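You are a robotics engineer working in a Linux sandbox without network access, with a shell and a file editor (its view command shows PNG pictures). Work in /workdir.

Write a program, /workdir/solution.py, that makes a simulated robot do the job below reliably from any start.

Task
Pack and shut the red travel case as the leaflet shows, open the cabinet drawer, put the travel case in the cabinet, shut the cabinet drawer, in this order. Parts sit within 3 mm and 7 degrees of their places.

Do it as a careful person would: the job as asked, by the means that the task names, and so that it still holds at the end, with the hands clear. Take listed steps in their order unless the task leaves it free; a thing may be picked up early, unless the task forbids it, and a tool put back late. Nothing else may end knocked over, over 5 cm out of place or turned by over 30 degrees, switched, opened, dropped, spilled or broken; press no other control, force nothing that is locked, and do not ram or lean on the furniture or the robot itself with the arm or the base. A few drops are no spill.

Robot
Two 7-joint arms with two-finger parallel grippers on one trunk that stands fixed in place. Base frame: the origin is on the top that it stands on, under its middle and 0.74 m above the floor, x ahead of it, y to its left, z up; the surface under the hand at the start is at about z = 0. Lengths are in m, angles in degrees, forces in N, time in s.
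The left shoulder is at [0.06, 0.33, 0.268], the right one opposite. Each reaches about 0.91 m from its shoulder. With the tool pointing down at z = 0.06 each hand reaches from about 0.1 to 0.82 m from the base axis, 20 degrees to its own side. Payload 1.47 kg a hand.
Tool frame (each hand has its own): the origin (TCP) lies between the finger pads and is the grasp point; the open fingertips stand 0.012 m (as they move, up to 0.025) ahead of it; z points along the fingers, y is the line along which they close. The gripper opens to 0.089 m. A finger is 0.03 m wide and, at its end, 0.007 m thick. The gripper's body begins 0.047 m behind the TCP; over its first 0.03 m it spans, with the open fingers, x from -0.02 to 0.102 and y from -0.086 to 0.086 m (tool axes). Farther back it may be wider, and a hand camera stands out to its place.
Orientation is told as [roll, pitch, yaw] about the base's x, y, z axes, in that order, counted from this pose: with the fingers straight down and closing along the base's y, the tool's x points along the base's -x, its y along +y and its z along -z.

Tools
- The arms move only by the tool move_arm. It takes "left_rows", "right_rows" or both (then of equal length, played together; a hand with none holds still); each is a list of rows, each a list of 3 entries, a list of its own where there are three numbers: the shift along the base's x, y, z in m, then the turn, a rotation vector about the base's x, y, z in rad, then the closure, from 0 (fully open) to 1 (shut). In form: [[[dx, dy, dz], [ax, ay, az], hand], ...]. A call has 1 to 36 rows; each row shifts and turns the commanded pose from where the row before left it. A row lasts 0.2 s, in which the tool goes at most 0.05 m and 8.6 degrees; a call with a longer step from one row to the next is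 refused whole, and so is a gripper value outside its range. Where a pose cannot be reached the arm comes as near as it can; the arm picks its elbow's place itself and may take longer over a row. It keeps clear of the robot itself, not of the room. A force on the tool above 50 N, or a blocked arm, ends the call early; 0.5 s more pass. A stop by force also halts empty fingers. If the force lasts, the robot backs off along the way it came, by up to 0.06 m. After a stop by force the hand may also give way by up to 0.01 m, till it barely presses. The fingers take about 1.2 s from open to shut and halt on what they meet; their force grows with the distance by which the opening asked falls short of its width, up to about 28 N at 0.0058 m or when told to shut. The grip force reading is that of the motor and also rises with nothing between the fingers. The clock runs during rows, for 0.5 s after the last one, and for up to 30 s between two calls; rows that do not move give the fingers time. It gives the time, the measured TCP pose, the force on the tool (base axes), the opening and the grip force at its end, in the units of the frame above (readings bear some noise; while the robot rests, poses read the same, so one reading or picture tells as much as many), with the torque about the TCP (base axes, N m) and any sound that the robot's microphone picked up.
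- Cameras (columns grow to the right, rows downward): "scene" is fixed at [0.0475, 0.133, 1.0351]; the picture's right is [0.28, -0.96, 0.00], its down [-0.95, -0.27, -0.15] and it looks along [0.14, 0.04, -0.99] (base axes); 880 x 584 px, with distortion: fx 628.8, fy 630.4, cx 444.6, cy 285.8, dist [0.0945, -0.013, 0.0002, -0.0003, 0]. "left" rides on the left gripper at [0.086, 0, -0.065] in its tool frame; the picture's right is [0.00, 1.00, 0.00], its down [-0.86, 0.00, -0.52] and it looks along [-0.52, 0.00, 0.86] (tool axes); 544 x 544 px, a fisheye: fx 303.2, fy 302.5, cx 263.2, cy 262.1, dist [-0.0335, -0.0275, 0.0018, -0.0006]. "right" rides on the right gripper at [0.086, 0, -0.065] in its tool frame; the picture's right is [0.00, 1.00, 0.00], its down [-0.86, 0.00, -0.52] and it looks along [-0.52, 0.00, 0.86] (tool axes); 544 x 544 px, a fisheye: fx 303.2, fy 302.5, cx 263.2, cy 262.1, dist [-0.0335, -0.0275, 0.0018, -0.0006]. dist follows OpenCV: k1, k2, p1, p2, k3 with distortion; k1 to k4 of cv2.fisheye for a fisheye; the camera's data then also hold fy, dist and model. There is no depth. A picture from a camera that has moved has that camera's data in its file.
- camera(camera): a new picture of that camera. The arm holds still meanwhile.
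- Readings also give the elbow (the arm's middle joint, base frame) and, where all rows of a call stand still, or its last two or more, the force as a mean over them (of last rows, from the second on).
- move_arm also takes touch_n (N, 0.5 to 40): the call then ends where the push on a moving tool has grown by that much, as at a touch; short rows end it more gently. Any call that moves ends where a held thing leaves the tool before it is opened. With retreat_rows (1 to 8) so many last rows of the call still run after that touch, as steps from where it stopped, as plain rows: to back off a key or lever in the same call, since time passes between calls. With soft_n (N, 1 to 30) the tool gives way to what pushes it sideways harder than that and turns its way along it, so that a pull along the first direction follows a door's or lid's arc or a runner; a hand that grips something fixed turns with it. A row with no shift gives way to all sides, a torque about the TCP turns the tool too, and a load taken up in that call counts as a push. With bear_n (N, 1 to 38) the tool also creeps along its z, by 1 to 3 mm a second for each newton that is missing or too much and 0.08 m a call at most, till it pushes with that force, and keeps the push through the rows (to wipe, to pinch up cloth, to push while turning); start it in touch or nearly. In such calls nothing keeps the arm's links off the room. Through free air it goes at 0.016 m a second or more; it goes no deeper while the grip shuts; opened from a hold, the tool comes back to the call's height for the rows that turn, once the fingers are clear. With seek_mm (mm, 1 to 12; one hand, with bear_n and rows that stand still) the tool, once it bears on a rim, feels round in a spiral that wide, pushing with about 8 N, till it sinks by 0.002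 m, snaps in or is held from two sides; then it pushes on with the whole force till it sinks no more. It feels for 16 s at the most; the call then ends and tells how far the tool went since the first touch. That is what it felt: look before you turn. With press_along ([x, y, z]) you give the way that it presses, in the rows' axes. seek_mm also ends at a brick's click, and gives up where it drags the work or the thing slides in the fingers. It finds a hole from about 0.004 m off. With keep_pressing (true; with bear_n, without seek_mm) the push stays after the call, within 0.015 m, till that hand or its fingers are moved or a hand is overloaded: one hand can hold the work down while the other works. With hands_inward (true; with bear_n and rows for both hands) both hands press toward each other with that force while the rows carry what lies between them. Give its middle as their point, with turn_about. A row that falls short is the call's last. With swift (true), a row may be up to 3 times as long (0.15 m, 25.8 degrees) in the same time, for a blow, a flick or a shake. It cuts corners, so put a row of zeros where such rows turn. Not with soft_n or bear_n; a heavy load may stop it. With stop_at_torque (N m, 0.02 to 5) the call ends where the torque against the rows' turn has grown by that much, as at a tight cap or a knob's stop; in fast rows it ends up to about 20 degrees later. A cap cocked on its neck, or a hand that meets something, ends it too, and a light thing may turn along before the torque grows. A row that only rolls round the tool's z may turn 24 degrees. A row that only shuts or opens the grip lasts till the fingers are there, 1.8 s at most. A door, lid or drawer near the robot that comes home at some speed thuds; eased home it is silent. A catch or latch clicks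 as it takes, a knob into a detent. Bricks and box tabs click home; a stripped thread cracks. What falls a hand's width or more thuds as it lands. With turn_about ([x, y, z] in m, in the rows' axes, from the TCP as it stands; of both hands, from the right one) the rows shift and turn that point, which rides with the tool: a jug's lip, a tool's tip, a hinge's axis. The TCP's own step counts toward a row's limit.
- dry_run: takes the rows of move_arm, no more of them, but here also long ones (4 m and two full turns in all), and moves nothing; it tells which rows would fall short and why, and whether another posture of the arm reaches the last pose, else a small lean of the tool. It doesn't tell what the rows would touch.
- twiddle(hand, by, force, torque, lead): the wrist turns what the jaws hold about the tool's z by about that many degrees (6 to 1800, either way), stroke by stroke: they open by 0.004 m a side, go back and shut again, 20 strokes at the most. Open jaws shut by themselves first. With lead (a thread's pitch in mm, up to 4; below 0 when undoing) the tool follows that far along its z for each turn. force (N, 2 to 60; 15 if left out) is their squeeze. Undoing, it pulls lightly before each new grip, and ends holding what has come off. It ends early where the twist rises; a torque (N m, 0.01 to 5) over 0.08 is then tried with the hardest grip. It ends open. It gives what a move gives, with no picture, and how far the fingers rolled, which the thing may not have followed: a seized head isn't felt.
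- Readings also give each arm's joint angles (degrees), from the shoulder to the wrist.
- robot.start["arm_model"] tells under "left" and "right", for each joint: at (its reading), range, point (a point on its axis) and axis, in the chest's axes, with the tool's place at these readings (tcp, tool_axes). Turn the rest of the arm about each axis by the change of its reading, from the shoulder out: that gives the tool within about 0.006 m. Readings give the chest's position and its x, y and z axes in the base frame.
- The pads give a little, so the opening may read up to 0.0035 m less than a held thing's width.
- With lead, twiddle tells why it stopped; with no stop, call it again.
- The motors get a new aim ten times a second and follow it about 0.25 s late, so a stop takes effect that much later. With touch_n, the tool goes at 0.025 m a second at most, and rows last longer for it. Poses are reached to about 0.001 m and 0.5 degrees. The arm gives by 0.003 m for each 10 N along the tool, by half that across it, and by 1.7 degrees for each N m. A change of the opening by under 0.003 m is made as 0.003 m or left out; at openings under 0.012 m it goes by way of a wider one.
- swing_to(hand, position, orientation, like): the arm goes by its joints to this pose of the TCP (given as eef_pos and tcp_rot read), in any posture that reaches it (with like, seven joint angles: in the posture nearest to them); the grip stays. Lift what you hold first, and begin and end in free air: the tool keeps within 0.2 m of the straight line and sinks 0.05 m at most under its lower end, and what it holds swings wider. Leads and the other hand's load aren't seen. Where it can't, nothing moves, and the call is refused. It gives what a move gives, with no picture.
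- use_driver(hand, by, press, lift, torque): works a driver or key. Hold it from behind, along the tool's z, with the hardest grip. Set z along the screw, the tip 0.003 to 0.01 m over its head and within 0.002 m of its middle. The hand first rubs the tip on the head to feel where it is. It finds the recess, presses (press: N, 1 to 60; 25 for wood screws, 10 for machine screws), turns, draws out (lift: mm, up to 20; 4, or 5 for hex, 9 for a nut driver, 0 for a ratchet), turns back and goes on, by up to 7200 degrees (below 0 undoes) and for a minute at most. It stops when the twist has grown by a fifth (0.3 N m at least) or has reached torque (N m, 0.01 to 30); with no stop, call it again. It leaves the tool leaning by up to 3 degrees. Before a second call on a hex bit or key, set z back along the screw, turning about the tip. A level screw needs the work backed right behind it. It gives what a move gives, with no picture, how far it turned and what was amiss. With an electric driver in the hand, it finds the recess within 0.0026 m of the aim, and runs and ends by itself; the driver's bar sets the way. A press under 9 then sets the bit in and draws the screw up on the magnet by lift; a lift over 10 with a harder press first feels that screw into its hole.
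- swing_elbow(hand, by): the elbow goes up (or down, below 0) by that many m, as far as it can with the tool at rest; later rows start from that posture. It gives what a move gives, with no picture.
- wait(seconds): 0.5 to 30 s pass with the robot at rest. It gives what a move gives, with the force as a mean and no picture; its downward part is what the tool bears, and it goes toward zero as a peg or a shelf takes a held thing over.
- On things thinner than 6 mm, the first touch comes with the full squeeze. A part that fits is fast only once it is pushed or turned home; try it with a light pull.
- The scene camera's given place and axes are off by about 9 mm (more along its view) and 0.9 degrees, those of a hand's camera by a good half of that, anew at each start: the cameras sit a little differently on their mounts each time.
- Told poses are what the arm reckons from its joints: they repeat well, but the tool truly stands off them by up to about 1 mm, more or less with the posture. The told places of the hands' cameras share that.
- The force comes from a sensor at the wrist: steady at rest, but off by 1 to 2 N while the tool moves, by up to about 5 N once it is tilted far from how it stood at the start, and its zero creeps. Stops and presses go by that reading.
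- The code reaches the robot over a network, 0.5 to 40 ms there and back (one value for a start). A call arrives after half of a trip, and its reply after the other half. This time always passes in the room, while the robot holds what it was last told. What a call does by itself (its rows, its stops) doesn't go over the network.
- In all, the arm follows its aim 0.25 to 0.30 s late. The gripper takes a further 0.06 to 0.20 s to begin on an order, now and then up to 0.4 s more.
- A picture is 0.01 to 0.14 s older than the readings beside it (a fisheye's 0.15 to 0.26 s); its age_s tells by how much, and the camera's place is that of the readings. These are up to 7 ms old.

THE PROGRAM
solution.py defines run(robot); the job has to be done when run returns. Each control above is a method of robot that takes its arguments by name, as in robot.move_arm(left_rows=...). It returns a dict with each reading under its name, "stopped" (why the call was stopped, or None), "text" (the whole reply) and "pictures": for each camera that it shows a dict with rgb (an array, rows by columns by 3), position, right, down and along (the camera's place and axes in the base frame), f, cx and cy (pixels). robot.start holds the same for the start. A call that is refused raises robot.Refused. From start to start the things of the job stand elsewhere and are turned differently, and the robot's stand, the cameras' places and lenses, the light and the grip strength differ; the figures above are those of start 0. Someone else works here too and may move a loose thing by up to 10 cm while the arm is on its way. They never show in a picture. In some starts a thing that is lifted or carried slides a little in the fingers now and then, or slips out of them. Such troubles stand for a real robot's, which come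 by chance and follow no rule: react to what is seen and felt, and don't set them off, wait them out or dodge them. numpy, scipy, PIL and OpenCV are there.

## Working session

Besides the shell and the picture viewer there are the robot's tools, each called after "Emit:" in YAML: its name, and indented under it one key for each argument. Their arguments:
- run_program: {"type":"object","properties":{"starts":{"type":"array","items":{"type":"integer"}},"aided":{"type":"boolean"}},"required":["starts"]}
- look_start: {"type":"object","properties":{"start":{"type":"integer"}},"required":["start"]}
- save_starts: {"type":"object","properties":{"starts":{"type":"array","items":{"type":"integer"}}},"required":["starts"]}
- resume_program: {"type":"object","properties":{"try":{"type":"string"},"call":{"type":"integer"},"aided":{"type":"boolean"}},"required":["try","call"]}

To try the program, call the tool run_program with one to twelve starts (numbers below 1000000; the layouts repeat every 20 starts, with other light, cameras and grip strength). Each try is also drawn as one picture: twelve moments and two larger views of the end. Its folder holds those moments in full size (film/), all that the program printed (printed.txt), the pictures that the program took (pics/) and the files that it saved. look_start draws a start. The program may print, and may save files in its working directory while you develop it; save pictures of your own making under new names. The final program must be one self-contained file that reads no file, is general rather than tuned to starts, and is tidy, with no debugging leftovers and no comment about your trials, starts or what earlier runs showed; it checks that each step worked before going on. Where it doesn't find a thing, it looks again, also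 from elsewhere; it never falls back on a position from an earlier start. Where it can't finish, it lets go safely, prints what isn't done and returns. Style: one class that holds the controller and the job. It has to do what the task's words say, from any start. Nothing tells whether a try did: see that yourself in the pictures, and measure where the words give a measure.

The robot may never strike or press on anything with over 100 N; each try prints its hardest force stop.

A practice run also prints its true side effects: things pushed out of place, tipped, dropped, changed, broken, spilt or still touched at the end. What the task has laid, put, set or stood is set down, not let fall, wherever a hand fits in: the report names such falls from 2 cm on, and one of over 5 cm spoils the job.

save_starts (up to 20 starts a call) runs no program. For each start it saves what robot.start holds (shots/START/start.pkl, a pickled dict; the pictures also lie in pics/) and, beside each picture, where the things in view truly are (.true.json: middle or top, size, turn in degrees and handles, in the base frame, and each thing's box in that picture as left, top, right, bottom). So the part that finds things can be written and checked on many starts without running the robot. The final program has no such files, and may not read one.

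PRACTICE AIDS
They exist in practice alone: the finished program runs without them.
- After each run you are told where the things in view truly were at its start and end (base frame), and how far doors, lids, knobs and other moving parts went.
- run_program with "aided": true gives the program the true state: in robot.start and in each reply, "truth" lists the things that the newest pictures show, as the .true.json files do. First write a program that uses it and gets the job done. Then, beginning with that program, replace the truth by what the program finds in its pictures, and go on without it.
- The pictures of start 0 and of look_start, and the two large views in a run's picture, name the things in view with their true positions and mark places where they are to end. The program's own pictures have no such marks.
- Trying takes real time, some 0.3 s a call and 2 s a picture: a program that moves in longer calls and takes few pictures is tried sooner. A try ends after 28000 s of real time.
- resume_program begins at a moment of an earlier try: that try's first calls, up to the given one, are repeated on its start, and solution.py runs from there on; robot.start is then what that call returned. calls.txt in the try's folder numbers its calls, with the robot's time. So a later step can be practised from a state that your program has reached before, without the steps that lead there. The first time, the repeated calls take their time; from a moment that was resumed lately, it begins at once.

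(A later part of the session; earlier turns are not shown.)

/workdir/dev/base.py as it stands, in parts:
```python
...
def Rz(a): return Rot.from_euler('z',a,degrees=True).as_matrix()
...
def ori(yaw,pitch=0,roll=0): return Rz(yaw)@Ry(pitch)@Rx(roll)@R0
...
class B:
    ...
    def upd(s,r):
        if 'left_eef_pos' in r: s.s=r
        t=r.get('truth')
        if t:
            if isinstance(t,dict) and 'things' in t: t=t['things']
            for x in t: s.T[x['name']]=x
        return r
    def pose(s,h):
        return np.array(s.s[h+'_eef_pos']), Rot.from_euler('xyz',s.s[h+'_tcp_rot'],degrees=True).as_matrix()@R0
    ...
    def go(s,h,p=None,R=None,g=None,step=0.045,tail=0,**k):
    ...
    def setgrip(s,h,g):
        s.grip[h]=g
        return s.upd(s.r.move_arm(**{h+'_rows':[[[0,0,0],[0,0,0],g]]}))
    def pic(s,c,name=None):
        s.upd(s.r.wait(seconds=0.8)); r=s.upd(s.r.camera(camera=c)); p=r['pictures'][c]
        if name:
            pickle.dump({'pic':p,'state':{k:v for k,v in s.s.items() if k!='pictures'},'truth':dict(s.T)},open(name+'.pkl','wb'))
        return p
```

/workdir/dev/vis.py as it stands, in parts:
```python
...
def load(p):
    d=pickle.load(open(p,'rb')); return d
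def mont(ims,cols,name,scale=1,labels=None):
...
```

```bash
cd /workdir && cat dev/vis.py dev/fit1.py dev/lay.py && cat dev/e8.py
```

```text
import numpy as np, cv2, pickle, glob, json
def load(p):
    d=pickle.load(open(p,'rb')); return d
def mont(ims,cols,name,scale=1,labels=None):
    ims=[im if im.ndim==3 else np.dstack([im]*3) for im in ims]
    H=max(i.shape[0] for i in ims); W=max(i.shape[1] for i in ims)
    out=[]
    for k,im in enumerate(ims):
        o=np.zeros((H,W,3),np.uint8); o[:im.shape[0],:im.shape[1]]=np.clip(im,0,255)
        if scale!=1: o=cv2.resize(o,None,fx=scale,fy=scale,interpolation=cv2.INTER_CUBIC if scale>1 else cv2.INTER_AREA)
        if labels: cv2.putText(o,str(labels[k]),(3,14),0,0.5,(255,255,0),1)
        out.append(o)
    while len(out)%cols: out.append(out[0]*0)
    m=np.vstack([np.hstack(out[r:r+cols]) for r in range(0,len(out),cols)])
    cv2.imwrite(name,m[:,:,::-1])
from scipy.spatial.transform import Rotation as Rot
def Rz(a): return Rot.from_euler('z',a,degrees=True).as_matrix()
def Ry(a): return Rot.from_euler('y',a,degrees=True).as_matrix()
np.set_printoptions(precision=4,suppress=True,linewidth=200)
def camR(p):
    M=np.array([p['right'],p['down'],p['along']],float); u,_,vt=np.linalg.svd(M); return u@vt
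def proj(p,P):
    Q=(np.asarray(P,float)-p['position'])@camR(p).T
    d=p['dist']
    if p['model']=='fisheye':
        r=np.hypot(Q[...,0],Q[...,1])+1e-12; t=np.arctan2(r,Q[...,2]); t2=t*t
        s=t*(1+t2*(d[0]+t2*(d[1]+t2*(d[2]+t2*d[3]))))/r
        x,y=Q[...,0]*s,Q[...,1]*s
    else:
        a,b=Q[...,0]/Q[...,2],Q[...,1]/Q[...,2]; r2=a*a+b*b; s=1+r2*(d[0]+r2*(d[1]+r2*d[4]))
        x=a*s+2*d[2]*a*b+d[3]*(r2+2*a*a); y=b*s+d[2]*(r2+2*b*b)+2*d[3]*a*b
    return np.stack([p['f']*x+p['cx'],p['fy']*y+p['cy']],-1)
def ray(p,uv):
    uv=np.asarray(uv,float); x=(uv[...,0]-p['cx'])/p['f']; y=(uv[...,1]-p['cy'])/p['fy']; d=p['dist']
    rd=np.hypot(x,y)+1e-12; t=rd.copy()
    for _ in range(20):
        t2=t*t; t=rd/(1+t2*(d[0]+t2*(d[1]+t2*(d[2]+t2*d[3]))))
    return np.stack([x/rd*np.sin(t),y/rd*np.sin(t),np.cos(t)],-1)@camR(p)
def rect(p,o,ex,ey,xr,yr,res):
    xs=np.arange(xr[0],xr[1]+res/2,res); ys=np.arange(yr[0],yr[1]+res/2,res)
    P=np.asarray(o)+xs[None,:,None]*np.asarray(ex)+ys[:,None,None]*np.asarray(ey)
    uv=proj(p,P).astype(np.float32)
    return cv2.remap(p['rgb'],uv[...,0],uv[...,1],cv2.INTER_CUBIC)
import sys; sys.path.insert(0,'dev')
from vis import *
from scipy.optimize import least_squares
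from scipy.ndimage import map_coordinates, gaussian_filter, gaussian_filter1d
names=['c%d'%i for i in range(11)]
pics=[load(f'runs/006_start1/{k}.pkl')['pic'] for k in names]
def corr(p,d):
    q=dict(p); R=camR(p); q['position']=np.array(p['position'])+d[:3]@R/1000
    R2=Rot.from_rotvec(np.radians(d[3:6])).as_matrix().T@R
    q['right'],q['down'],q['along']=R2; return q
G=dict(a=67.5,b0=3.3,b1=54.5,r=7,z1=10,z2=13.3,lx0=-27,lx1=-17,
 w0=15,w1=11,w2=13,w3=12,w4=8,w5=9,t0=10,t1=9,t2=9,t3=10,t4=10,t5=10,y0=12.3,dy=16.5,fb=5,fl=6.7)
def model(g):
    P=[];N=[];K=[]
    def add(c,n,k): P.append(c);N.append(n);K.append(k)
    for s in (1,-1):
        for x in np.linspace(-58,58,24):
            add([[x,s*g['b0'],g['z1']],[x,s*g['b0'],g['z2']]],[0,s,0],0)
            add([[x,s*g['b1'],g['z1']],[x,s*g['b1'],g['z2']]],[0,-s,0],0)
        for y in np.linspace(12,46,12):
            for e in (1,-1): add([[e*g['a'],s*y,g['z1']],[e*g['a'],s*y,g['z2']]],[-e,0,0],0)
    for i in range(6):
        y=(g['y0']+g['dy']*(i-3)) if i>=3 else -(g['y0']+g['dy']*(2-i))
        w=g['w%d'%i]/2;t=g['t%d'%i]; f=g['fb'] if i<3 else g['fl']
        for u in np.linspace(-.5,.5,4):
            add([[g['lx0'],y+u*w,t],[g['lx0'],y+u*w,t-1]],[-1,0,0],1)
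            add([[g['lx1'],y+u*w,t],[g['lx1'],y+u*w,t-1]],[1,0,0],1)
            for e in (1,-1): add([[-22+u*5,y+e*w,t],[-22+u*5,y+e*w,f]],[0,e,0],1)
    return np.array(P,float)/1000,np.array(N,float),np.array(K)
def sil(p,P,N,pose):
    R=Rz(pose[2]); W=P@R.T+[pose[0]/1000,pose[1]/1000,0]; Nw=N@R.T; T=np.cross(Nw,[0,0,1])
    uv=proj(p,W); t=proj(p,W[:,0]+T*1e-3)-uv[:,0]; n=np.c_[-t[:,1],t[:,0]]; n/=np.linalg.norm(n,axis=1)[:,None]
    n*=np.sign(((proj(p,W[:,0]+Nw*1e-3)-uv[:,0])*n).sum(1))[:,None]
    k=np.argmax((uv*n[:,None]).sum(2),1)
    return uv[np.arange(len(k)),k],n
def meas(p,uv,n,K,rng):
    im=p['rgb'].astype(float); ch=[-gaussian_filter(im[...,1],.7),gaussian_filter(im[...,0]-im[...,1],.8)]
    s=np.arange(-rng,rng+.01,.25); q=uv[:,None]+s[None,:,None]*n[:,None]
    v=np.where(K[:,None]==0,map_coordinates(ch[0],[q[...,1],q[...,0]],order=1),map_coordinates(ch[1],[q[...,1],q[...,0]],order=1))
    d=gaussian_filter1d(v,2,axis=1,order=1)*4; k=d.argmax(1); st=d.max(1)
    ok=(k>0)&(k<len(s)-1)&(st>np.where(K==0,10,4))
    return uv+s[k][:,None]*n,ok
keys=list(G)
x0=np.r_[329-29.3*np.sin(np.radians(-35)),-61+29.3*np.cos(np.radians(-35)),-35,[3,-2.8,7.7,-.3,-.15,.1],[G[k] for k in keys]]
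x=x0.copy()
for it,rng in enumerate([8,6,4,3,2.5,2,2]):
    g=dict(zip(keys,x[9:])); P,N,K=model(g); obs=[]
    for p in pics:
        uv,n=sil(corr(p,x[3:9]),P,N,x[:3]); m,ok=meas(p,uv,n,K,rng); obs.append((m,n,ok))
    sig=np.r_[100,100,100,5,5,5,.5,.5,.5,np.full(len(keys),0.01 if it<3 else 2)]
    sig[9+keys.index('z2')]=.01
    def res(x):
        P,N,K=model(dict(zip(keys,x[9:])))
        return np.concatenate([((sil(corr(p,x[3:9]),P,N,x[:3])[0]-m)*n).sum(1)[ok] for p,(m,n,ok) in zip(pics,obs)]+[(x-x0)/sig])
    r=least_squares(res,x,loss='cauchy',f_scale=max(.5,rng/5),max_nfev=8,x_scale=np.minimum(sig,1),diff_step=None); x=r.x
    print(rng,x[:9],np.median(abs(r.fun)),len(r.fun))
print({k:round(float(v),2) for k,v in zip(keys,x[9:])})
P,N,K=model(dict(zip(keys,x[9:])))
ims=[]
for p,(m,n,ok) in zip(pics,obs):
    q=corr(p,x[3:9])
    f=lambda y:((sil(q,P,N,y)[0]-m)*n).sum(1)[ok]
    r=least_squares(f,x[:3],loss='cauchy',f_scale=.5); print(r.x-x[:3],np.median(abs(r.fun)),ok.sum())
    uv,_=sil(q,P,N,x[:3]); im=cv2.resize(p['rgb'],None,fx=3,fy=3,interpolation=cv2.INTER_CUBIC)
    for u in uv: cv2.circle(im,tuple(np.int32(u*3+1.5)),1,(0,255,0),-1)
    ims.append(im[330:1250,300:1350])
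mont([ims[2]],1,'v/a.png')
import json,pickle,numpy as np
def truth(i):
    T={}
    for c in ['scene','left','right']:
        for t in json.load(open(f'shots/{i}/pics/000_{c}.true.json'))['things']: T[t['name']]=t
    R=lambda a: np.array([[np.cos(np.radians(a)),-np.sin(np.radians(a))],[np.sin(np.radians(a)),np.cos(np.radians(a))]])
    o={}
    c=T['travel case']; o['case']=np.r_[c['centre'][:2]+R(c['yaw'])@[0,.0293],c['yaw']]
    c=T['pocket nail file']; o['rest']=np.r_[c['centre'][:2]+R(c['yaw'])@[0,.016],c['yaw']]
    d=T['cabinet drawer']; ax=np.array(d['axis'][:2]); ax/=np.linalg.norm(ax)
    if 'one drawer cabinet' in T: c=T['one drawer cabinet']; o['cab']=np.r_[c['centre'][:2],c['yaw']]
    else: o['cab']=np.r_[np.array(d['handles'][0][:2])-ax*.111,np.degrees(np.arctan2(ax[1],ax[0]))%360-270]
    o['knob']=np.array(d['handles'][0])
    if 'manicure leaflet' in T: c=T['manicure leaflet']; o['leaf']=np.r_[c['centre'][:2],c['yaw']]
    return o
if __name__=='__main__':
    import cv2,sys
    sys.path.insert(0,'dev'); from vis import mont
    ims=[]
    for i in range(20):
        o=truth(i); im=np.full((270,350,3),255,np.uint8); S=330
        px=lambda P: np.int32(np.c_[180-np.atleast_2d(P)[:,1]*S,250-np.atleast_2d(P)[:,0]*S])
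        def box(p,x0,x1,y0,y1,col,f=True):
            a=np.radians(p[2]); R=np.array([[np.cos(a),-np.sin(a)],[np.sin(a),np.cos(a)]])
            q=px(np.array([[x0,y0],[x1,y0],[x1,y1],[x0,y1]])@R.T+p[:2])
            cv2.fillPoly(im,[q],col) if f else cv2.polylines(im,[q],True,col)
        for v in np.arange(-.5,.8,.1): cv2.line(im,tuple(px([v,-1])[0]),tuple(px([v,1])[0]),(225,225,225)); cv2.line(im,tuple(px([-1,v])[0]),tuple(px([1,v])[0]),(225,225,225))
        box(o['case'],-.07,.07,-.057,.057,(200,0,0)); box(o['case'],-.027,-.017,-.057,.057,(0,0,0))
        box(o['rest'],-.04,.04,-.1,.1,(90,50,30)); box(o['cab'],-.129,.129,-.0935,.0935,(220,120,30)); box(o['cab'],-.12,.12,-.0935-.135,0,(220,120,30),False)
        if 'leaf' in o: box(o['leaf'],-.21,.21,-.0965,.0965,(160,160,160))
        for c,r in (([0,0],.05),([.06,.33],.065),([.06,-.33],.065)): cv2.circle(im,tuple(px(c)[0]),int(r*S),(0,0,0))
        cv2.putText(im,str(i),(3,20),0,.7,(0,0,0),2); cv2.rectangle(im,(0,0),(349,269),(0,0,0)); ims.append(im)
    mont(ims,5,'v/a.png')
def run(robot):
    b=B(robot); h='right'; L='left'
    b.go(L,[0.3,0.25,0.25])
    c=b.T['travel case']; cy=c['yaw']; C=np.array(c['centre'])+Rz(cy)@[0,0.0293,-0.007]
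    cp=lambda x,y,z: C+Rz(cy)@np.array([x,y,z])/1000
    loc=lambda h=h: (Rz(-cy)@(b.pose(h)[0]-C)*1000).round(1)
    def st(tag,h=h,tr=False):
        snd=[l for l in b.s['text'].split('\n') if 'sound' in l or 'hear' in l or 'click' in l]
        b.upd(robot.wait(seconds=0.5)); print(tag,loc(h),(Rz(-cy)@b.s[h+'_ft_force']).round(1),b.s[h+'_finger_gap'],snd,end=' ')
        if tr:
            b.pic(h,tag); print([b.T.get(k,{}).get(j) for k,j in [('travel case','centre'),('travel case','yaw'),('travel case lid','now')]],end='')
        print()
    b.go(h,cp(8,0,100),ori(cy),g=0.7); b.go(h,cp(8,0,34),step=0.02); b.setgrip(h,1); st('pinch'); b.go(h,cp(8,0,40))
    C=np.array([0.24,-0.03,0]); cy=-90
    b.go(h,cp(8,0,40),ori(cy)); st('carried',tr=True); b.go(h,cp(8,0,30),step=0.002,touch_n=2); st('down'); b.setgrip(h,0.7); b.go(h,cp(8,0,100)); st('up',tr=True); b.setgrip(h,1)
    b.go(h,cp(20,80,100),ori(cy-89))
    b.go(L,cp(-85,-32,120),ori(cy,-25),g=0.75); b.go(L,cp(-81,-32,45),tail=2); b.go(L,cp(-81,-32,25),step=0.001,touch_n=3); st('hold',L)
    b.go(L,b.cmd[L][0]-[0,0,0.005]); st('hold2',L); print(b.s['left_joint angles'])
    b.go(h,cp(25,80,28)); b.go(h,cp(25,66,28),step=0.001,touch_n=2); st('touch',tr=True); y0=loc()[1]-15
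    for a in [5,10,20,30,45,60,75,90,105]:
        r=y0-1; A=np.radians(a); v=np.array([r*np.cos(A)+min(8,a/5)*np.sin(A),r*np.sin(A)-min(8,a/5)*np.cos(A)*0])
        b.go(h,cp(25,15+v[0],28+v[1]*(1-0.25*a/90)),step=0.004); st('a%d'%a,tr=a in (10,30,60,90,105))
    b.go(L,cp(-100,-32,60)); b.go(L,[0.3,0.25,0.25],ori(-90)); st('free',tr=True)
    b.go(h,cp(25,0,120)); b.go(h,cp(0,-29,120)); b.go(h,cp(0,-40,30),step=0.002,touch_n=2); st('top',tr=True)
    for i in range(5): b.go(h,b.cmd[h][0]-[0,0,0.0012]); st('press',tr=i==4)
    b.go(h,cp(0,-29,70)); st('shut',tr=True)
```

```bash
cd /workdir && ls runs/011_start13 runs/012_start13 runs/011_start13/film && cat runs/011_start13/calls.txt | head -50 && cat runs/012_start13/printed.txt
```

```text
runs/011_start13:
a10.pkl
a105.pkl
a30.pkl
a60.pkl
a90.pkl
calls.txt
carried.pkl
film
film.png
free.pkl
pics
press.pkl
printed.txt
shut.pkl
solution.py
top.pkl
touch.pkl
up.pkl

runs/011_start13/film:
00_0s.png
01_12s.png
02_17s.png
03_32s.png
04_39s.png
05_49s.png
06_55s.png
07_67s.png
08_73s.png
09_88s.png
10_93s.png
11_101s.png

runs/012_start13:
a10.pkl
a105.pkl
a30.pkl
a60.pkl
a90.pkl
calls.txt
film
film.png
free.pkl
pics
press.pkl
printed.txt
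shut.pkl
solution.py
top.pkl
1 1.6 s move_arm
2 3.5 s move_arm
3 4.9 s move_arm
4 6.2 s move_arm
5 7.2 s wait
6 8.0 s move_arm
7 10.9 s move_arm
8 12.0 s wait
9 13.3 s wait
10 13.3 s camera
11 14.8 s move_arm
12 15.9 s wait
13 17.0 s move_arm
14 18.0 s move_arm
15 19.0 s wait
16 20.3 s wait
17 20.3 s camera
18 21.7 s move_arm
19 24.7 s move_arm
20 27.8 s move_arm
21 29.2 s move_arm
22 32.0 s move_arm
23 33.0 s wait
24 33.8 s move_arm
25 34.8 s wait
26 35.8 s move_arm
27 38.7 s move_arm
28 39.7 s wait
29 41.0 s wait
30 41.0 s camera
31 42.0 s move_arm
32 43.0 s wait
33 44.0 s move_arm
34 45.0 s wait
35 46.3 s wait
36 46.3 s camera
37 47.5 s move_arm
38 48.5 s wait
39 49.4 s move_arm
40 50.4 s wait
41 51.8 s wait
42 51.8 s camera
43 53.1 s move_arm
44 54.1 s wait
45 55.2 s move_arm
46 56.2 s wait
47 57.6 s wait
48 57.6 s camera
49 58.9 s move_arm
50 60.0 s wait
near [ 9.6 73.1 28.7] [ 0.1  0.1 -0.1] [] 
a0 [10.1 72.  28.6] [0.1 1.1 0.3] [] 
a3 [ 9.9 71.3 31.5] [ 1.1  2.3 -0.1] [] 
a6 [ 9.7 70.4 34.3] [ 0.8  2.1 -0.2] [] 
a10 [ 9.6 69.8 37.9] [ 1.   2.  -0.5] [] [[0.208, -0.032, 0.011], -92.0, 175.0]
a20 [10.2 68.2 46.1] [ 1.3  2.3 -0.1] [] 
a30 [10.3 65.2 53.3] [1.6 2.4 0.1] [] [[0.205, -0.032, 0.009], -94.0, 159.1]
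a45 [ 9.8 59.8 61.9] [2.1 2.7 1.2] [] 
a60 [11. 52. 69.] [5.4 6.9 4.5] [] [[0.2, -0.032, 0.007], -96.0, 139.5]
a75 [10.9 43.5 74.5] [ 9.2 11.7 10.3] [] 
a90 [11.2 33.6 78.7] [15.4 17.9 20.5] [] [[0.19, -0.03, 0.007], -99.0, 126.6]
a105 [13.  22.9 78.2] [22.  23.1 27.6] [] [[0.179, -0.027, 0.007], -104.0, 127.6]
free [ 9.4  9.1 64.7] [ 0.2 -0.   0.1] [] [[0.144, 0.008, 0.007], -142.0, 180.0]
top [ -0.8 -38.9  37.1] [0.  0.  0.5] [] [[0.144, 0.008, 0.007], -142.0, 180.0]
press [ -0.1 -39.1  36.7] [-0.8  0.4  2.7] [] 
press [ -0.2 -39.1  36.5] [ 0.7 -0.7  5.6] [] 
press [ -0.2 -39.   36.4] [ 2.  -1.2  8.6] [] 
press [ -0.2 -39.   36.4] [ 2.9 -1.7 11.4] [] 
press [ -0.3 -39.   36.3] [ 4.  -2.1 14.2] [] [[0.145, 0.008, 0.007], -142.0, 180.0]
shut [  0.8 -29.7  69.6] [ 0.1 -0.1  0. ] [] [[0.145, 0.007, 0.007], -142.0, 180.0]
```

```bash
cd /workdir && python3 dev/lay.py && python3 - <<'E'
import json
for c in ['scene']:
    for t in json.load(open(f'shots/13/pics/000_{c}.true.json'))['things']: print(t)
E
```

```text
{'name': 'travel case', 'centre': [0.217, -0.016, 0.007], 'size': [0.14, 0.056, 0.013], 'yaw': 0.0, 'tilt': 0, 'foot_top_z': [0.0, 0.013], 'box': [462, 283, 534, 387]}
{'name': 'knurled cuticle pusher', 'centre': [0.36, -0.211, 0.02], 'size': [0.08, 0.006, 0.004], 'yaw': -95.0, 'tilt': 0, 'foot_top_z': [0.018, 0.022], 'box': [565, 194, 619, 208]}
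{'name': 'brass ear pick', 'centre': [0.456, -0.22, 0.02], 'size': [0.074, 0.005, 0.004], 'yaw': -95.0, 'tilt': 0, 'foot_top_z': [0.018, 0.022], 'box': [549, 137, 598, 150]}
{'name': 'pocket nail file', 'centre': [0.392, -0.214, 0.02], 'size': [0.08, 0.009, 0.004], 'yaw': -95.0, 'tilt': 0, 'foot_top_z': [0.018, 0.022], 'box': [559, 173, 613, 188]}
{'name': 'fingernail clipper', 'centre': [0.328, -0.208, 0.021], 'size': [0.052, 0.01, 0.007], 'yaw': -95.0, 'tilt': 0, 'foot_top_z': [0.018, 0.025], 'box': [581, 212, 618, 225]}
{'name': 'slant tweezers', 'centre': [0.488, -0.222, 0.021], 'size': [0.078, 0.008, 0.005], 'yaw': -95.0, 'tilt': 0, 'foot_top_z': [0.018, 0.023], 'box': [542, 119, 593, 132]}
{'name': 'toenail clipper', 'centre': [0.424, -0.217, 0.022], 'size': [0.062, 0.012, 0.007], 'yaw': -95.0, 'tilt': 0, 'foot_top_z': [0.018, 0.025], 'box': [559, 153, 602, 168]}
{'name': 'cabinet drawer', 'centre': [0.388, 0.283, 0.034], 'handles': [[0.308, 0.268, 0.044]], 'moves': 'slides', 'axis': [-0.98, -0.18, 0.0], 'now': 0.0, 'shut_open': [0.0, 0.135], 'box': [167, 265, 354, 367]}
{'name': 'one drawer cabinet', 'centre': [0.416, 0.288, 0.046], 'size': [0.258, 0.187, 0.092], 'yaw': -80.0, 'tilt': 0, 'foot_top_z': [0.0, 0.092], 'box': [123, 148, 351, 355]}
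{'name': 'tool rest', 'centre': [0.408, -0.215, 0.009], 'size': [0.08, 0.2, 0.018], 'yaw': -95.0, 'tilt': 0, 'foot_top_z': [0.0, 0.018], 'box': [537, 113, 630, 244]}
{'name': 'travel case lid', 'centre': [0.217, 0.042, 0.004], 'handles': [[0.217, 0.07, 0.01]], 'moves': 'turns', 'axis': [-1.0, -0.01, 0.0], 'pivot': [0.217, 0.013, 0.014], 'now': 180.0, 'shut_open': [0.0, 180.0], 'box': [423, 295, 492, 401]}
{'name': 'knurled cuticle pusher elastic', 'centre': [0.195, 0.058, 0.009], 'moves': 'slides', 'axis': [0.0, 0.0, 1.0], 'now': -0.0, 'shut_open': [0.0, 0.004], 'box': [445, 360, 455, 371]}
{'name': 'brass ear pick elastic', 'centre': [0.195, 0.042, 0.009], 'moves': 'slides', 'axis': [0.0, 0.0, 1.0], 'now': -0.0, 'shut_open': [0.0, 0.004], 'box': [458, 356, 466, 367]}
{'name': 'manicure leaflet', 'centre': [0.643, -0.111, 0.133], 'size': [0.42, 0.193, 0.265], 'yaw': -95.0, 'tilt': 0, 'foot_top_z': [0.0, 0.265], 'box': [303, -14, 613, 149]}
{'name': 'pocket nail file elastic', 'centre': [0.195, 0.025, 0.009], 'moves': 'slides', 'axis': [0.0, 0.0, 1.0], 'now': -0.0, 'shut_open': [0.0, 0.004], 'box': [468, 352, 479, 363]}
{'name': 'toenail clipper elastic', 'centre': [0.195, -0.032, 0.008], 'moves': 'slides', 'axis': [0.0, 0.0, 1.0], 'now': -0.0, 'shut_open': [0.0, 0.004], 'box': [507, 339, 521, 351]}
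```

View /workdir/v/a.png

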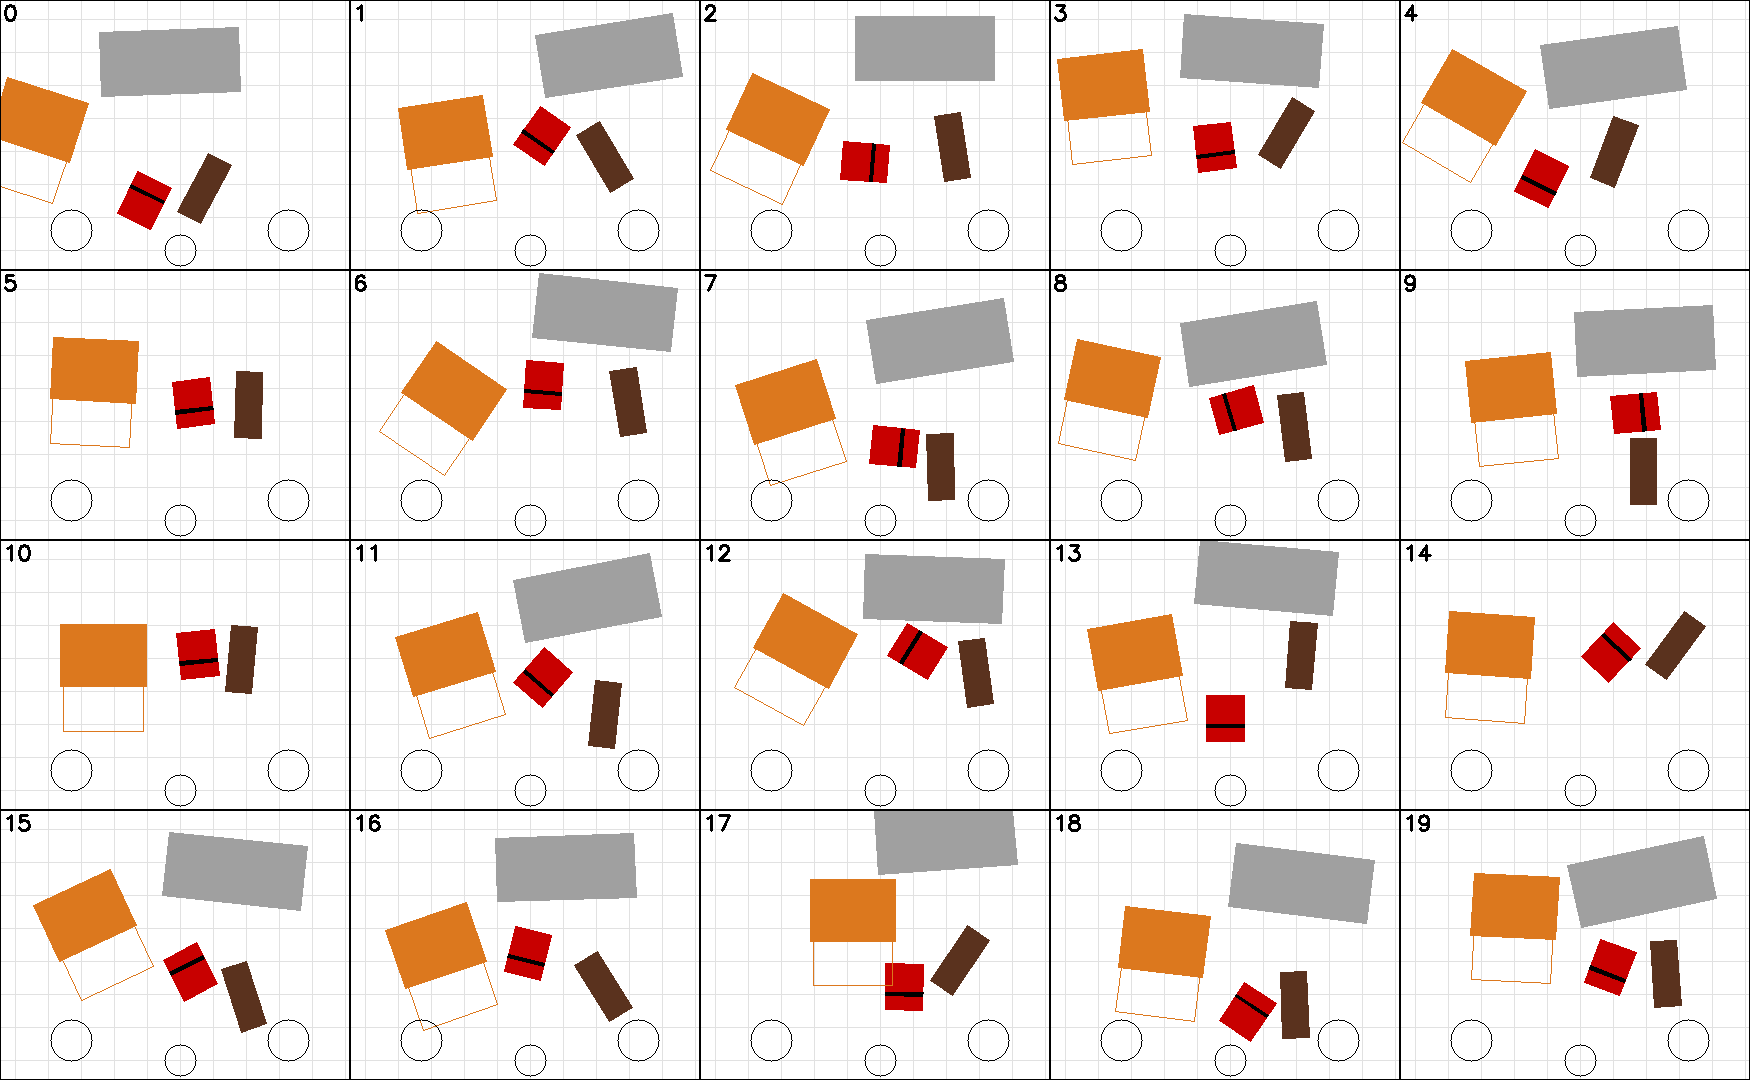

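```bash
cd /workdir && ls runs/005_start1/*.pkl && python3 - <<'E'
import sys; sys.path.insert(0,'dev')
from vis import *
fs=sorted(glob.glob('runs/005_start1/side*.pkl'))+['runs/012_start13/a30.pkl','runs/012_start13/a60.pkl']
mont([load(f)['pic']['rgb'] for f in fs],3,'v/a.png',labels=[f[-10:] for f in fs])
E
```

```text
runs/005_start1/ext1.pkl
runs/005_start1/ext2.pkl
runs/005_start1/ext3.pkl
runs/005_start1/fing0.pkl
runs/005_start1/fing100.pkl
runs/005_start1/fing50.pkl
runs/005_start1/fing70.pkl
runs/005_start1/fing80.pkl
runs/005_start1/fing90.pkl
runs/005_start1/leaf_2.pkl
runs/005_start1/leaf_3.pkl
runs/005_start1/leaf_4.pkl
runs/005_start1/leaf_5.pkl
runs/005_start1/leaf_6.pkl
runs/005_start1/leaf_6b.pkl
runs/005_start1/leaf_6c.pkl
runs/005_start1/leaf_all.pkl
runs/005_start1/side0.pkl
runs/005_start1/side1.pkl
runs/005_start1/side2.pkl
runs/005_start1/side3.pkl
runs/005_start1/side4.pkl
runs/005_start1/side5.pkl
```

View /workdir/v/a.png

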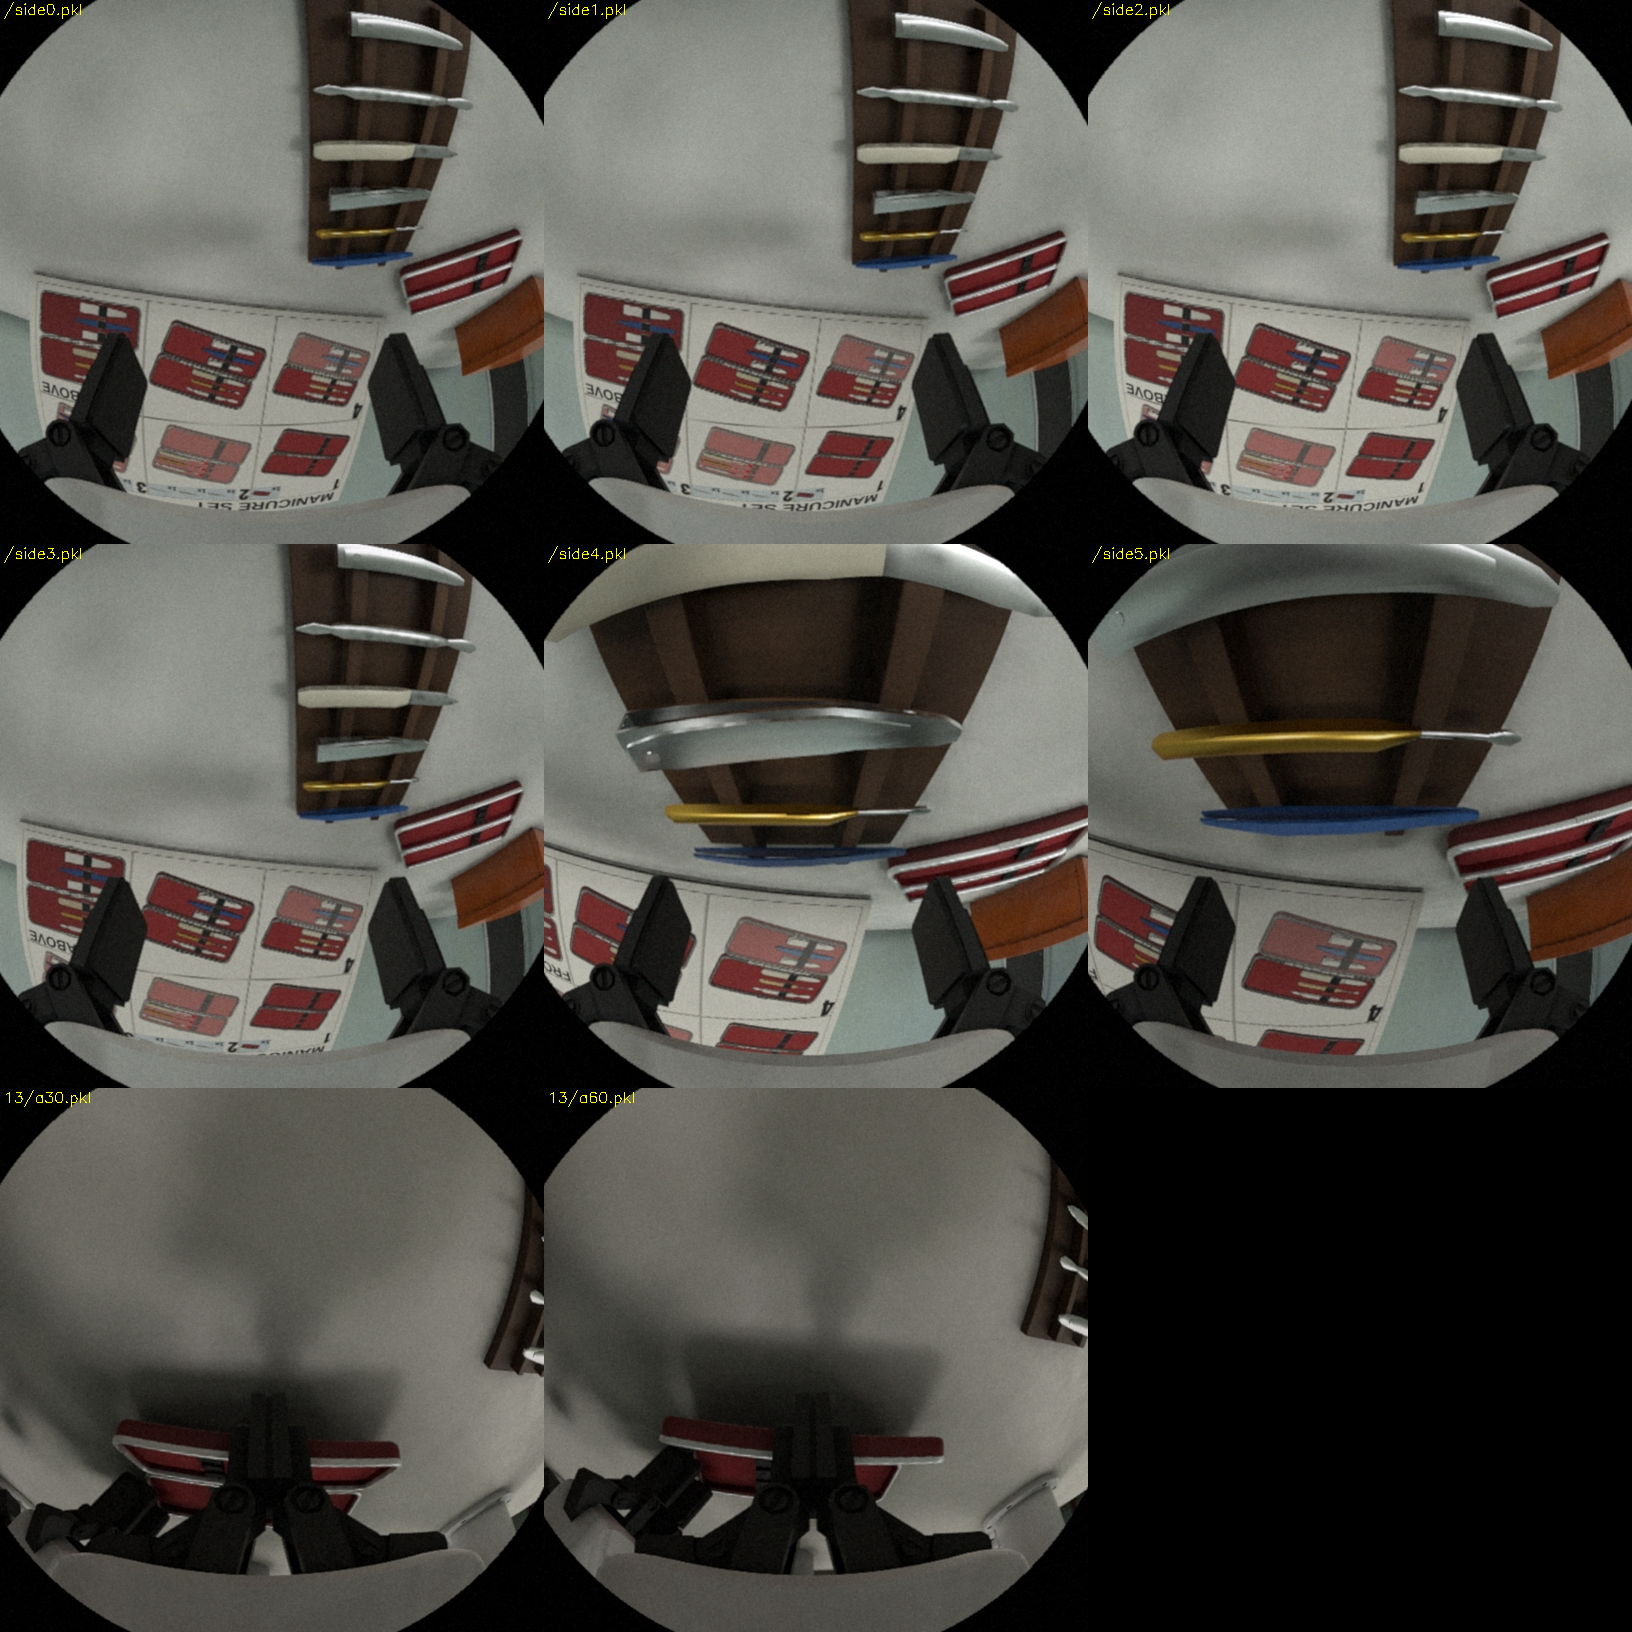

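```bash
cd /workdir && cat > dev/e10.py <<'E'
def run(robot):
    b=B(robot); h='right'; L='left'
    C=np.array([0.24,-0.03,0]); cy=-90
    cp=lambda x,y,z: C+Rz(cy)@np.array([x,y,z])/1000
    loc=lambda h=h: (Rz(-cy)@(b.pose(h)[0]-C)*1000).round(1)
    def st(tag,h=h,tr=False):
        snd=[l for l in b.s['text'].split('\n') if 'sound' in l or 'hear' in l or 'click' in l or 'thud' in l]
        b.upd(robot.wait(seconds=0.5)); print(tag,loc(h),(Rz(-cy)@b.s[h+'_ft_force']).round(1),snd,end=' ')
        if tr:
            b.pic(h,tag); print([b.T.get(k,{}).get(j) for k,j in [('travel case','centre'),('travel case','yaw'),('travel case lid','now')]],end='')
        print()
    b.grip[h]=1; b.grip[L]=0.75
    b.go(h,cp(10,80,32.3)); b.go(h,cp(10,73,32.3),step=0.004); st('near')
    def at(a,d):
        A=np.radians(a); u=57.4-d; w,off=(-5.7,15) if a<=90 else (-12,8.7)
        return cp(10,u*np.cos(A)-w*np.sin(A)+off,13.7+u*np.sin(A)+w*np.cos(A)+24.3)
    for a in [0,5,10,20,30,40,50,60,70,80,90]:
        b.go(h,at(a,1.5),step=0.004); st('a%d'%a,tr=a in (10,30,60,90))
    b.go(L,cp(-100,-32,60)); b.go(L,[0.3,0.25,0.25],ori(-90)); st('free',tr=True)
    for a in [100,110,120]:
        b.go(h,at(a,1.),step=0.004); st('a%d'%a,tr=True)
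    b.go(h,b.cmd[h][0]+[0,0,0.02],step=0.004); st('rel',tr=True)
    b.go(h,cp(0,-40,120)); b.go(h,cp(0,-40,70)); st('over',tr=True); b.go(h,cp(0,-40,30),step=0.002,touch_n=2); st('top',tr=True)
    for i in range(5): b.go(h,b.cmd[h][0]-[0,0,0.0012]); st('press',tr=i in (1,4))
    b.go(h,cp(0,-29,100)); st('shut',tr=True)
E
cat dev/base.py dev/e10.py > solution.py
```

```text
(no output)
```

Emit:
resume_program:
  try: "011_start13"
  call: 26
  aided: true

```text
start 13: the program ran to its end; ended at 114 s after 81 calls; force stops 0; side effects: none; picture: runs/013_start13/film.png
truly, at the start (base frame, m): travel case middle [0.217, -0.016, 0.007], turned 0.0 degrees; knurled cuticle pusher middle [0.36, -0.211, 0.02], turned -95.0 degrees; brass ear pick middle [0.456, -0.22, 0.02], turned -95.0 degrees; pocket nail file middle [0.392, -0.214, 0.02], turned -95.0 degrees; fingernail clipper middle [0.328, -0.208, 0.021], turned -95.0 degrees; slant tweezers middle [0.488, -0.222, 0.021], turned -95.0 degrees; toenail clipper middle [0.424, -0.217, 0.022], turned -95.0 degrees; cabinet drawer middle [0.388, 0.283, 0.034], slid to 0.0 (shut 0.0, open 0.135); one drawer cabinet middle [0.416, 0.288, 0.046], turned -80.0 degrees; tool rest middle [0.408, -0.215, 0.009], turned -95.0 degrees; travel case lid middle [0.217, 0.042, 0.004], turned to 180.0 degrees (shut 0.0, open 180.0); knurled cuticle pusher elastic middle [0.195, 0.058, 0.009], slid to -0.0 (shut 0.0, open 0.004); brass ear pick elastic middle [0.195, 0.042, 0.009], slid to -0.0 (shut 0.0, open 0.004); manicure leaflet middle [0.643, -0.111, 0.133], turned -95.0 degrees; pocket nail file elastic middle [0.195, 0.025, 0.009], slid to -0.0 (shut 0.0, open 0.004); toenail clipper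 elastic middle [0.195, -0.032, 0.008], slid to -0.0 (shut 0.0, open 0.004)
truly, at the end (base frame, m): travel case middle [0.212, -0.03, 0.007], turned -90.0 degrees; knurled cuticle pusher middle [0.36, -0.211, 0.02], turned -95.0 degrees; brass ear pick middle [0.456, -0.22, 0.02], turned -95.0 degrees; pocket nail file middle [0.392, -0.214, 0.02], turned -95.0 degrees; fingernail clipper middle [0.328, -0.208, 0.021], turned -95.0 degrees; slant tweezers middle [0.488, -0.222, 0.021], turned -95.0 degrees; toenail clipper middle [0.424, -0.217, 0.022], turned -95.0 degrees; cabinet drawer middle [0.388, 0.283, 0.034], slid to 0.0 (shut 0.0, open 0.135); slant tweezers elastic middle [0.213, -0.008, 0.007], slid to -0.0 (shut 0.0, open 0.004); toenail clipper elastic middle [0.196, -0.008, 0.008], slid to -0.0 (shut 0.0, open 0.004); fingernail clipper elastic middle [0.229, -0.008, 0.007], slid to -0.0 (shut 0.0, open 0.004); pocket nail file elastic middle [0.253, -0.007, 0.009], slid to -0.0 (shut 0.0, open 0.004); brass ear pick elastic middle [0.27, -0.007, 0.009], slid to -0.0 (shut 0.0, open 0.004); travel case lid middle [0.27, -0.029, 0.004], turned to 180.0 degrees (shut 0.0, open 180.0); knurled cuticle pusher elastic middle [0.286, -0.007, 0.009], slid to -0.0 (shut 0.0, open 0.004); one drawer cabinet middle [0.416, 0.288, 0.046], turned -80.0 degrees
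truly, parts that move: cabinet drawer slides from 0 (shut) to 135 (open) mm: 0 at the start, 0 to 0 on the way, 0 at the end; travel case lid turns from 0 (shut) to 180 (open) degrees: 180 at the start, 177.1 to 180.2 on the way, 180 at the end; knurled cuticle pusher elastic slides from 0 (shut) to 4 (open) mm: -0 at the start, -0 to -0 on the way, -0 at the end; brass ear pick elastic slides from 0 (shut) to 4 (open) mm: -0 at the start, -0 to -0 on the way, -0 at the end; pocket nail file elastic slides from 0 (shut) to 4 (open) mm: -0 at the start, -0 to -0 on the way, -0 at the end; toenail clipper elastic slides from 0 (shut) to 4 (open) mm: -0 at the start, -0 to -0 on the way, -0 at the end; slant tweezers elastic slides from 0 (shut) to 4 (open) mm: -0 at the start, -0 to -0 on the way, -0 at the end; fingernail clipper elastic slides from 0 (shut) to 4 (open) mm: -0 at the start, -0 to -0 on the way, -0 at the end
near [ 9.7 73.9 33. ] [ 0.3  0.2 -0.1] [] 
a0 [10.  72.  32.9] [0.8 1.2 0. ] [] 
a5 [ 9.8 72.  37.5] [0.3 0.2 0. ] [] 
a10 [10.  71.7 42.8] [ 0.   0.1 -0.2] [] [[0.21, -0.031, 0.008], -90.0, 178.7]
a20 [10.  70.1 52.1] [ 0.1  0.1 -0.2] [] 
a30 [ 9.7 66.5 61.4] [0.3 0.1 0. ] [] [[0.21, -0.031, 0.008], -90.0, 178.9]
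a40 [ 9.8 61.9 69.6] [0.  0.1 0.1] [] 
a50 [ 9.8 56.3 77.9] [ 0.3  0.3 -0.1] [] 
a60 [10.1 48.2 83.3] [0.2 0.1 0. ] [] [[0.211, -0.032, 0.008], -90.0, 179.0]
a70 [ 9.7 40.1 89.1] [ 0.2 -0.1 -0.2] [] 
a80 [ 9.8 30.4 92.6] [0.  0.  0.1] [] 
a90 [ 9.6 20.7 94. ] [0.2 0.1 0.3] [] [[0.211, -0.032, 0.008], -90.0, 179.0]
free [ 9.6 20.7 94. ] [0.1 0.1 0.3] [] [[0.211, -0.032, 0.007], -89.0, 180.0]
a100 [10.  11.5 96.2] [ 0.1  0.1 -0.1] [] [[0.211, -0.032, 0.007], -89.0, 180.0]
a110 [ 9.7  1.3 96. ] [0.2 0.1 0. ] [] [[0.211, -0.032, 0.007], -89.0, 180.0]
a120 [ 9.4 -8.8 93.2] [ 0.1 -0.2 -0.1] [] [[0.211, -0.032, 0.007], -89.0, 180.0]
rel [  9.7  -9.1 112.3] [0. 0. 0.] [] [[0.211, -0.032, 0.007], -89.0, 180.0]
over [ -0.2 -39.8  70.4] [0.2 0.1 0. ] [] [[0.211, -0.032, 0.007], -89.0, 180.0]
top [  0.1 -39.9  38.4] [0.  0.2 0.6] [] [[0.211, -0.031, 0.007], -90.0, 180.0]
press [  0.1 -39.9  38.3] [ 0.9 -0.   2.7] [] 
press [ -0.2 -39.8  38.2] [ 1.7 -0.4  5.5] [] [[0.211, -0.031, 0.007], -90.0, 180.1]
press [ -1.1 -39.3  38. ] [ 2.2 -0.5  7.8] [] 
press [ -1.3 -39.4  37.9] [ 3.  -1.  12.6] [] 
press [ -2.1 -39.   37.8] [ 3.8 -1.3 15.1] [] [[0.212, -0.029, 0.007], -90.0, 180.2]
shut [  0.2 -29.6 100. ] [ 0.   0.  -0.1] [] [[0.212, -0.03, 0.007], -90.0, 180.0]
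```

```bash
cd /workdir && cat > dev/e11.py <<'E'
def run(robot):
    b=B(robot); h='right'; L='left'
    C=np.array([0.24,-0.03,0]); cy=-90
    cp=lambda x,y,z: C+Rz(cy)@np.array([x,y,z])/1000
    loc=lambda h=h: (Rz(-cy)@(b.pose(h)[0]-C)*1000).round(1)
    def st(tag,h=h,tr=False):
        snd=[l for l in b.s['text'].split('\n') if 'sound' in l or 'hear' in l or 'click' in l or 'thud' in l]
        b.upd(robot.wait(seconds=0.5)); print(tag,loc(h),(Rz(-cy)@b.s[h+'_ft_force']).round(1),(Rz(-cy)@b.s[h+'_wrist_torque']).round(2),b.s[h+'_finger_gap'],snd,end=' ')
        if tr:
            b.pic(h,tag); print([b.T.get(k,{}).get(j) for k,j in [('travel case','centre'),('travel case','yaw'),('travel case lid','now')]],end='')
        print()
    def at(a,up=0):
        A=np.radians(a); u,w=38,8.5-13.7
        R=ori(cy+90,60-a)
        return cp(68.7,u*np.cos(A)-w*np.sin(A),13.7+u*np.sin(A)+w*np.cos(A)+up)-R@[-0.015,0,0.0252],R
    b.go(h,cp(60,40,120),ori(cy+90),g=0.85)
    b.go(h,*at(0,40)); b.go(h,*at(0,10)); b.go(h,*at(0),step=0.002,touch_n=3); st('near',tr=True); print(b.s['right_joint angles'])
    b.setgrip(h,1); st('pinch')
    for a in range(10,111,10):
        b.go(h,*at(a)); st('a%d'%a,tr=a in (10,30,60,90,110))
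    print(b.s['right_joint angles'])
    b.setgrip(h,0.85); st('rel',tr=True)
    p,R=b.cmd[h]
    b.go(h,p-0.04*R[:,2],step=0.005); st('out',tr=True)
    b.go(h,cp(0,-40,120)); b.go(h,cp(0,-40,90),ori(cy+90),g=1); st('over',tr=True); b.go(h,cp(0,-40,30),step=0.002,touch_n=2); st('top',tr=True)
    for i in range(5): b.go(h,b.cmd[h][0]-[0,0,0.0012]); st('press',tr=i in (1,4))
    b.go(h,cp(0,-29,100)); st('shut',tr=True)
E
cat dev/base.py dev/e11.py > solution.py
```

```text
(no output)
```

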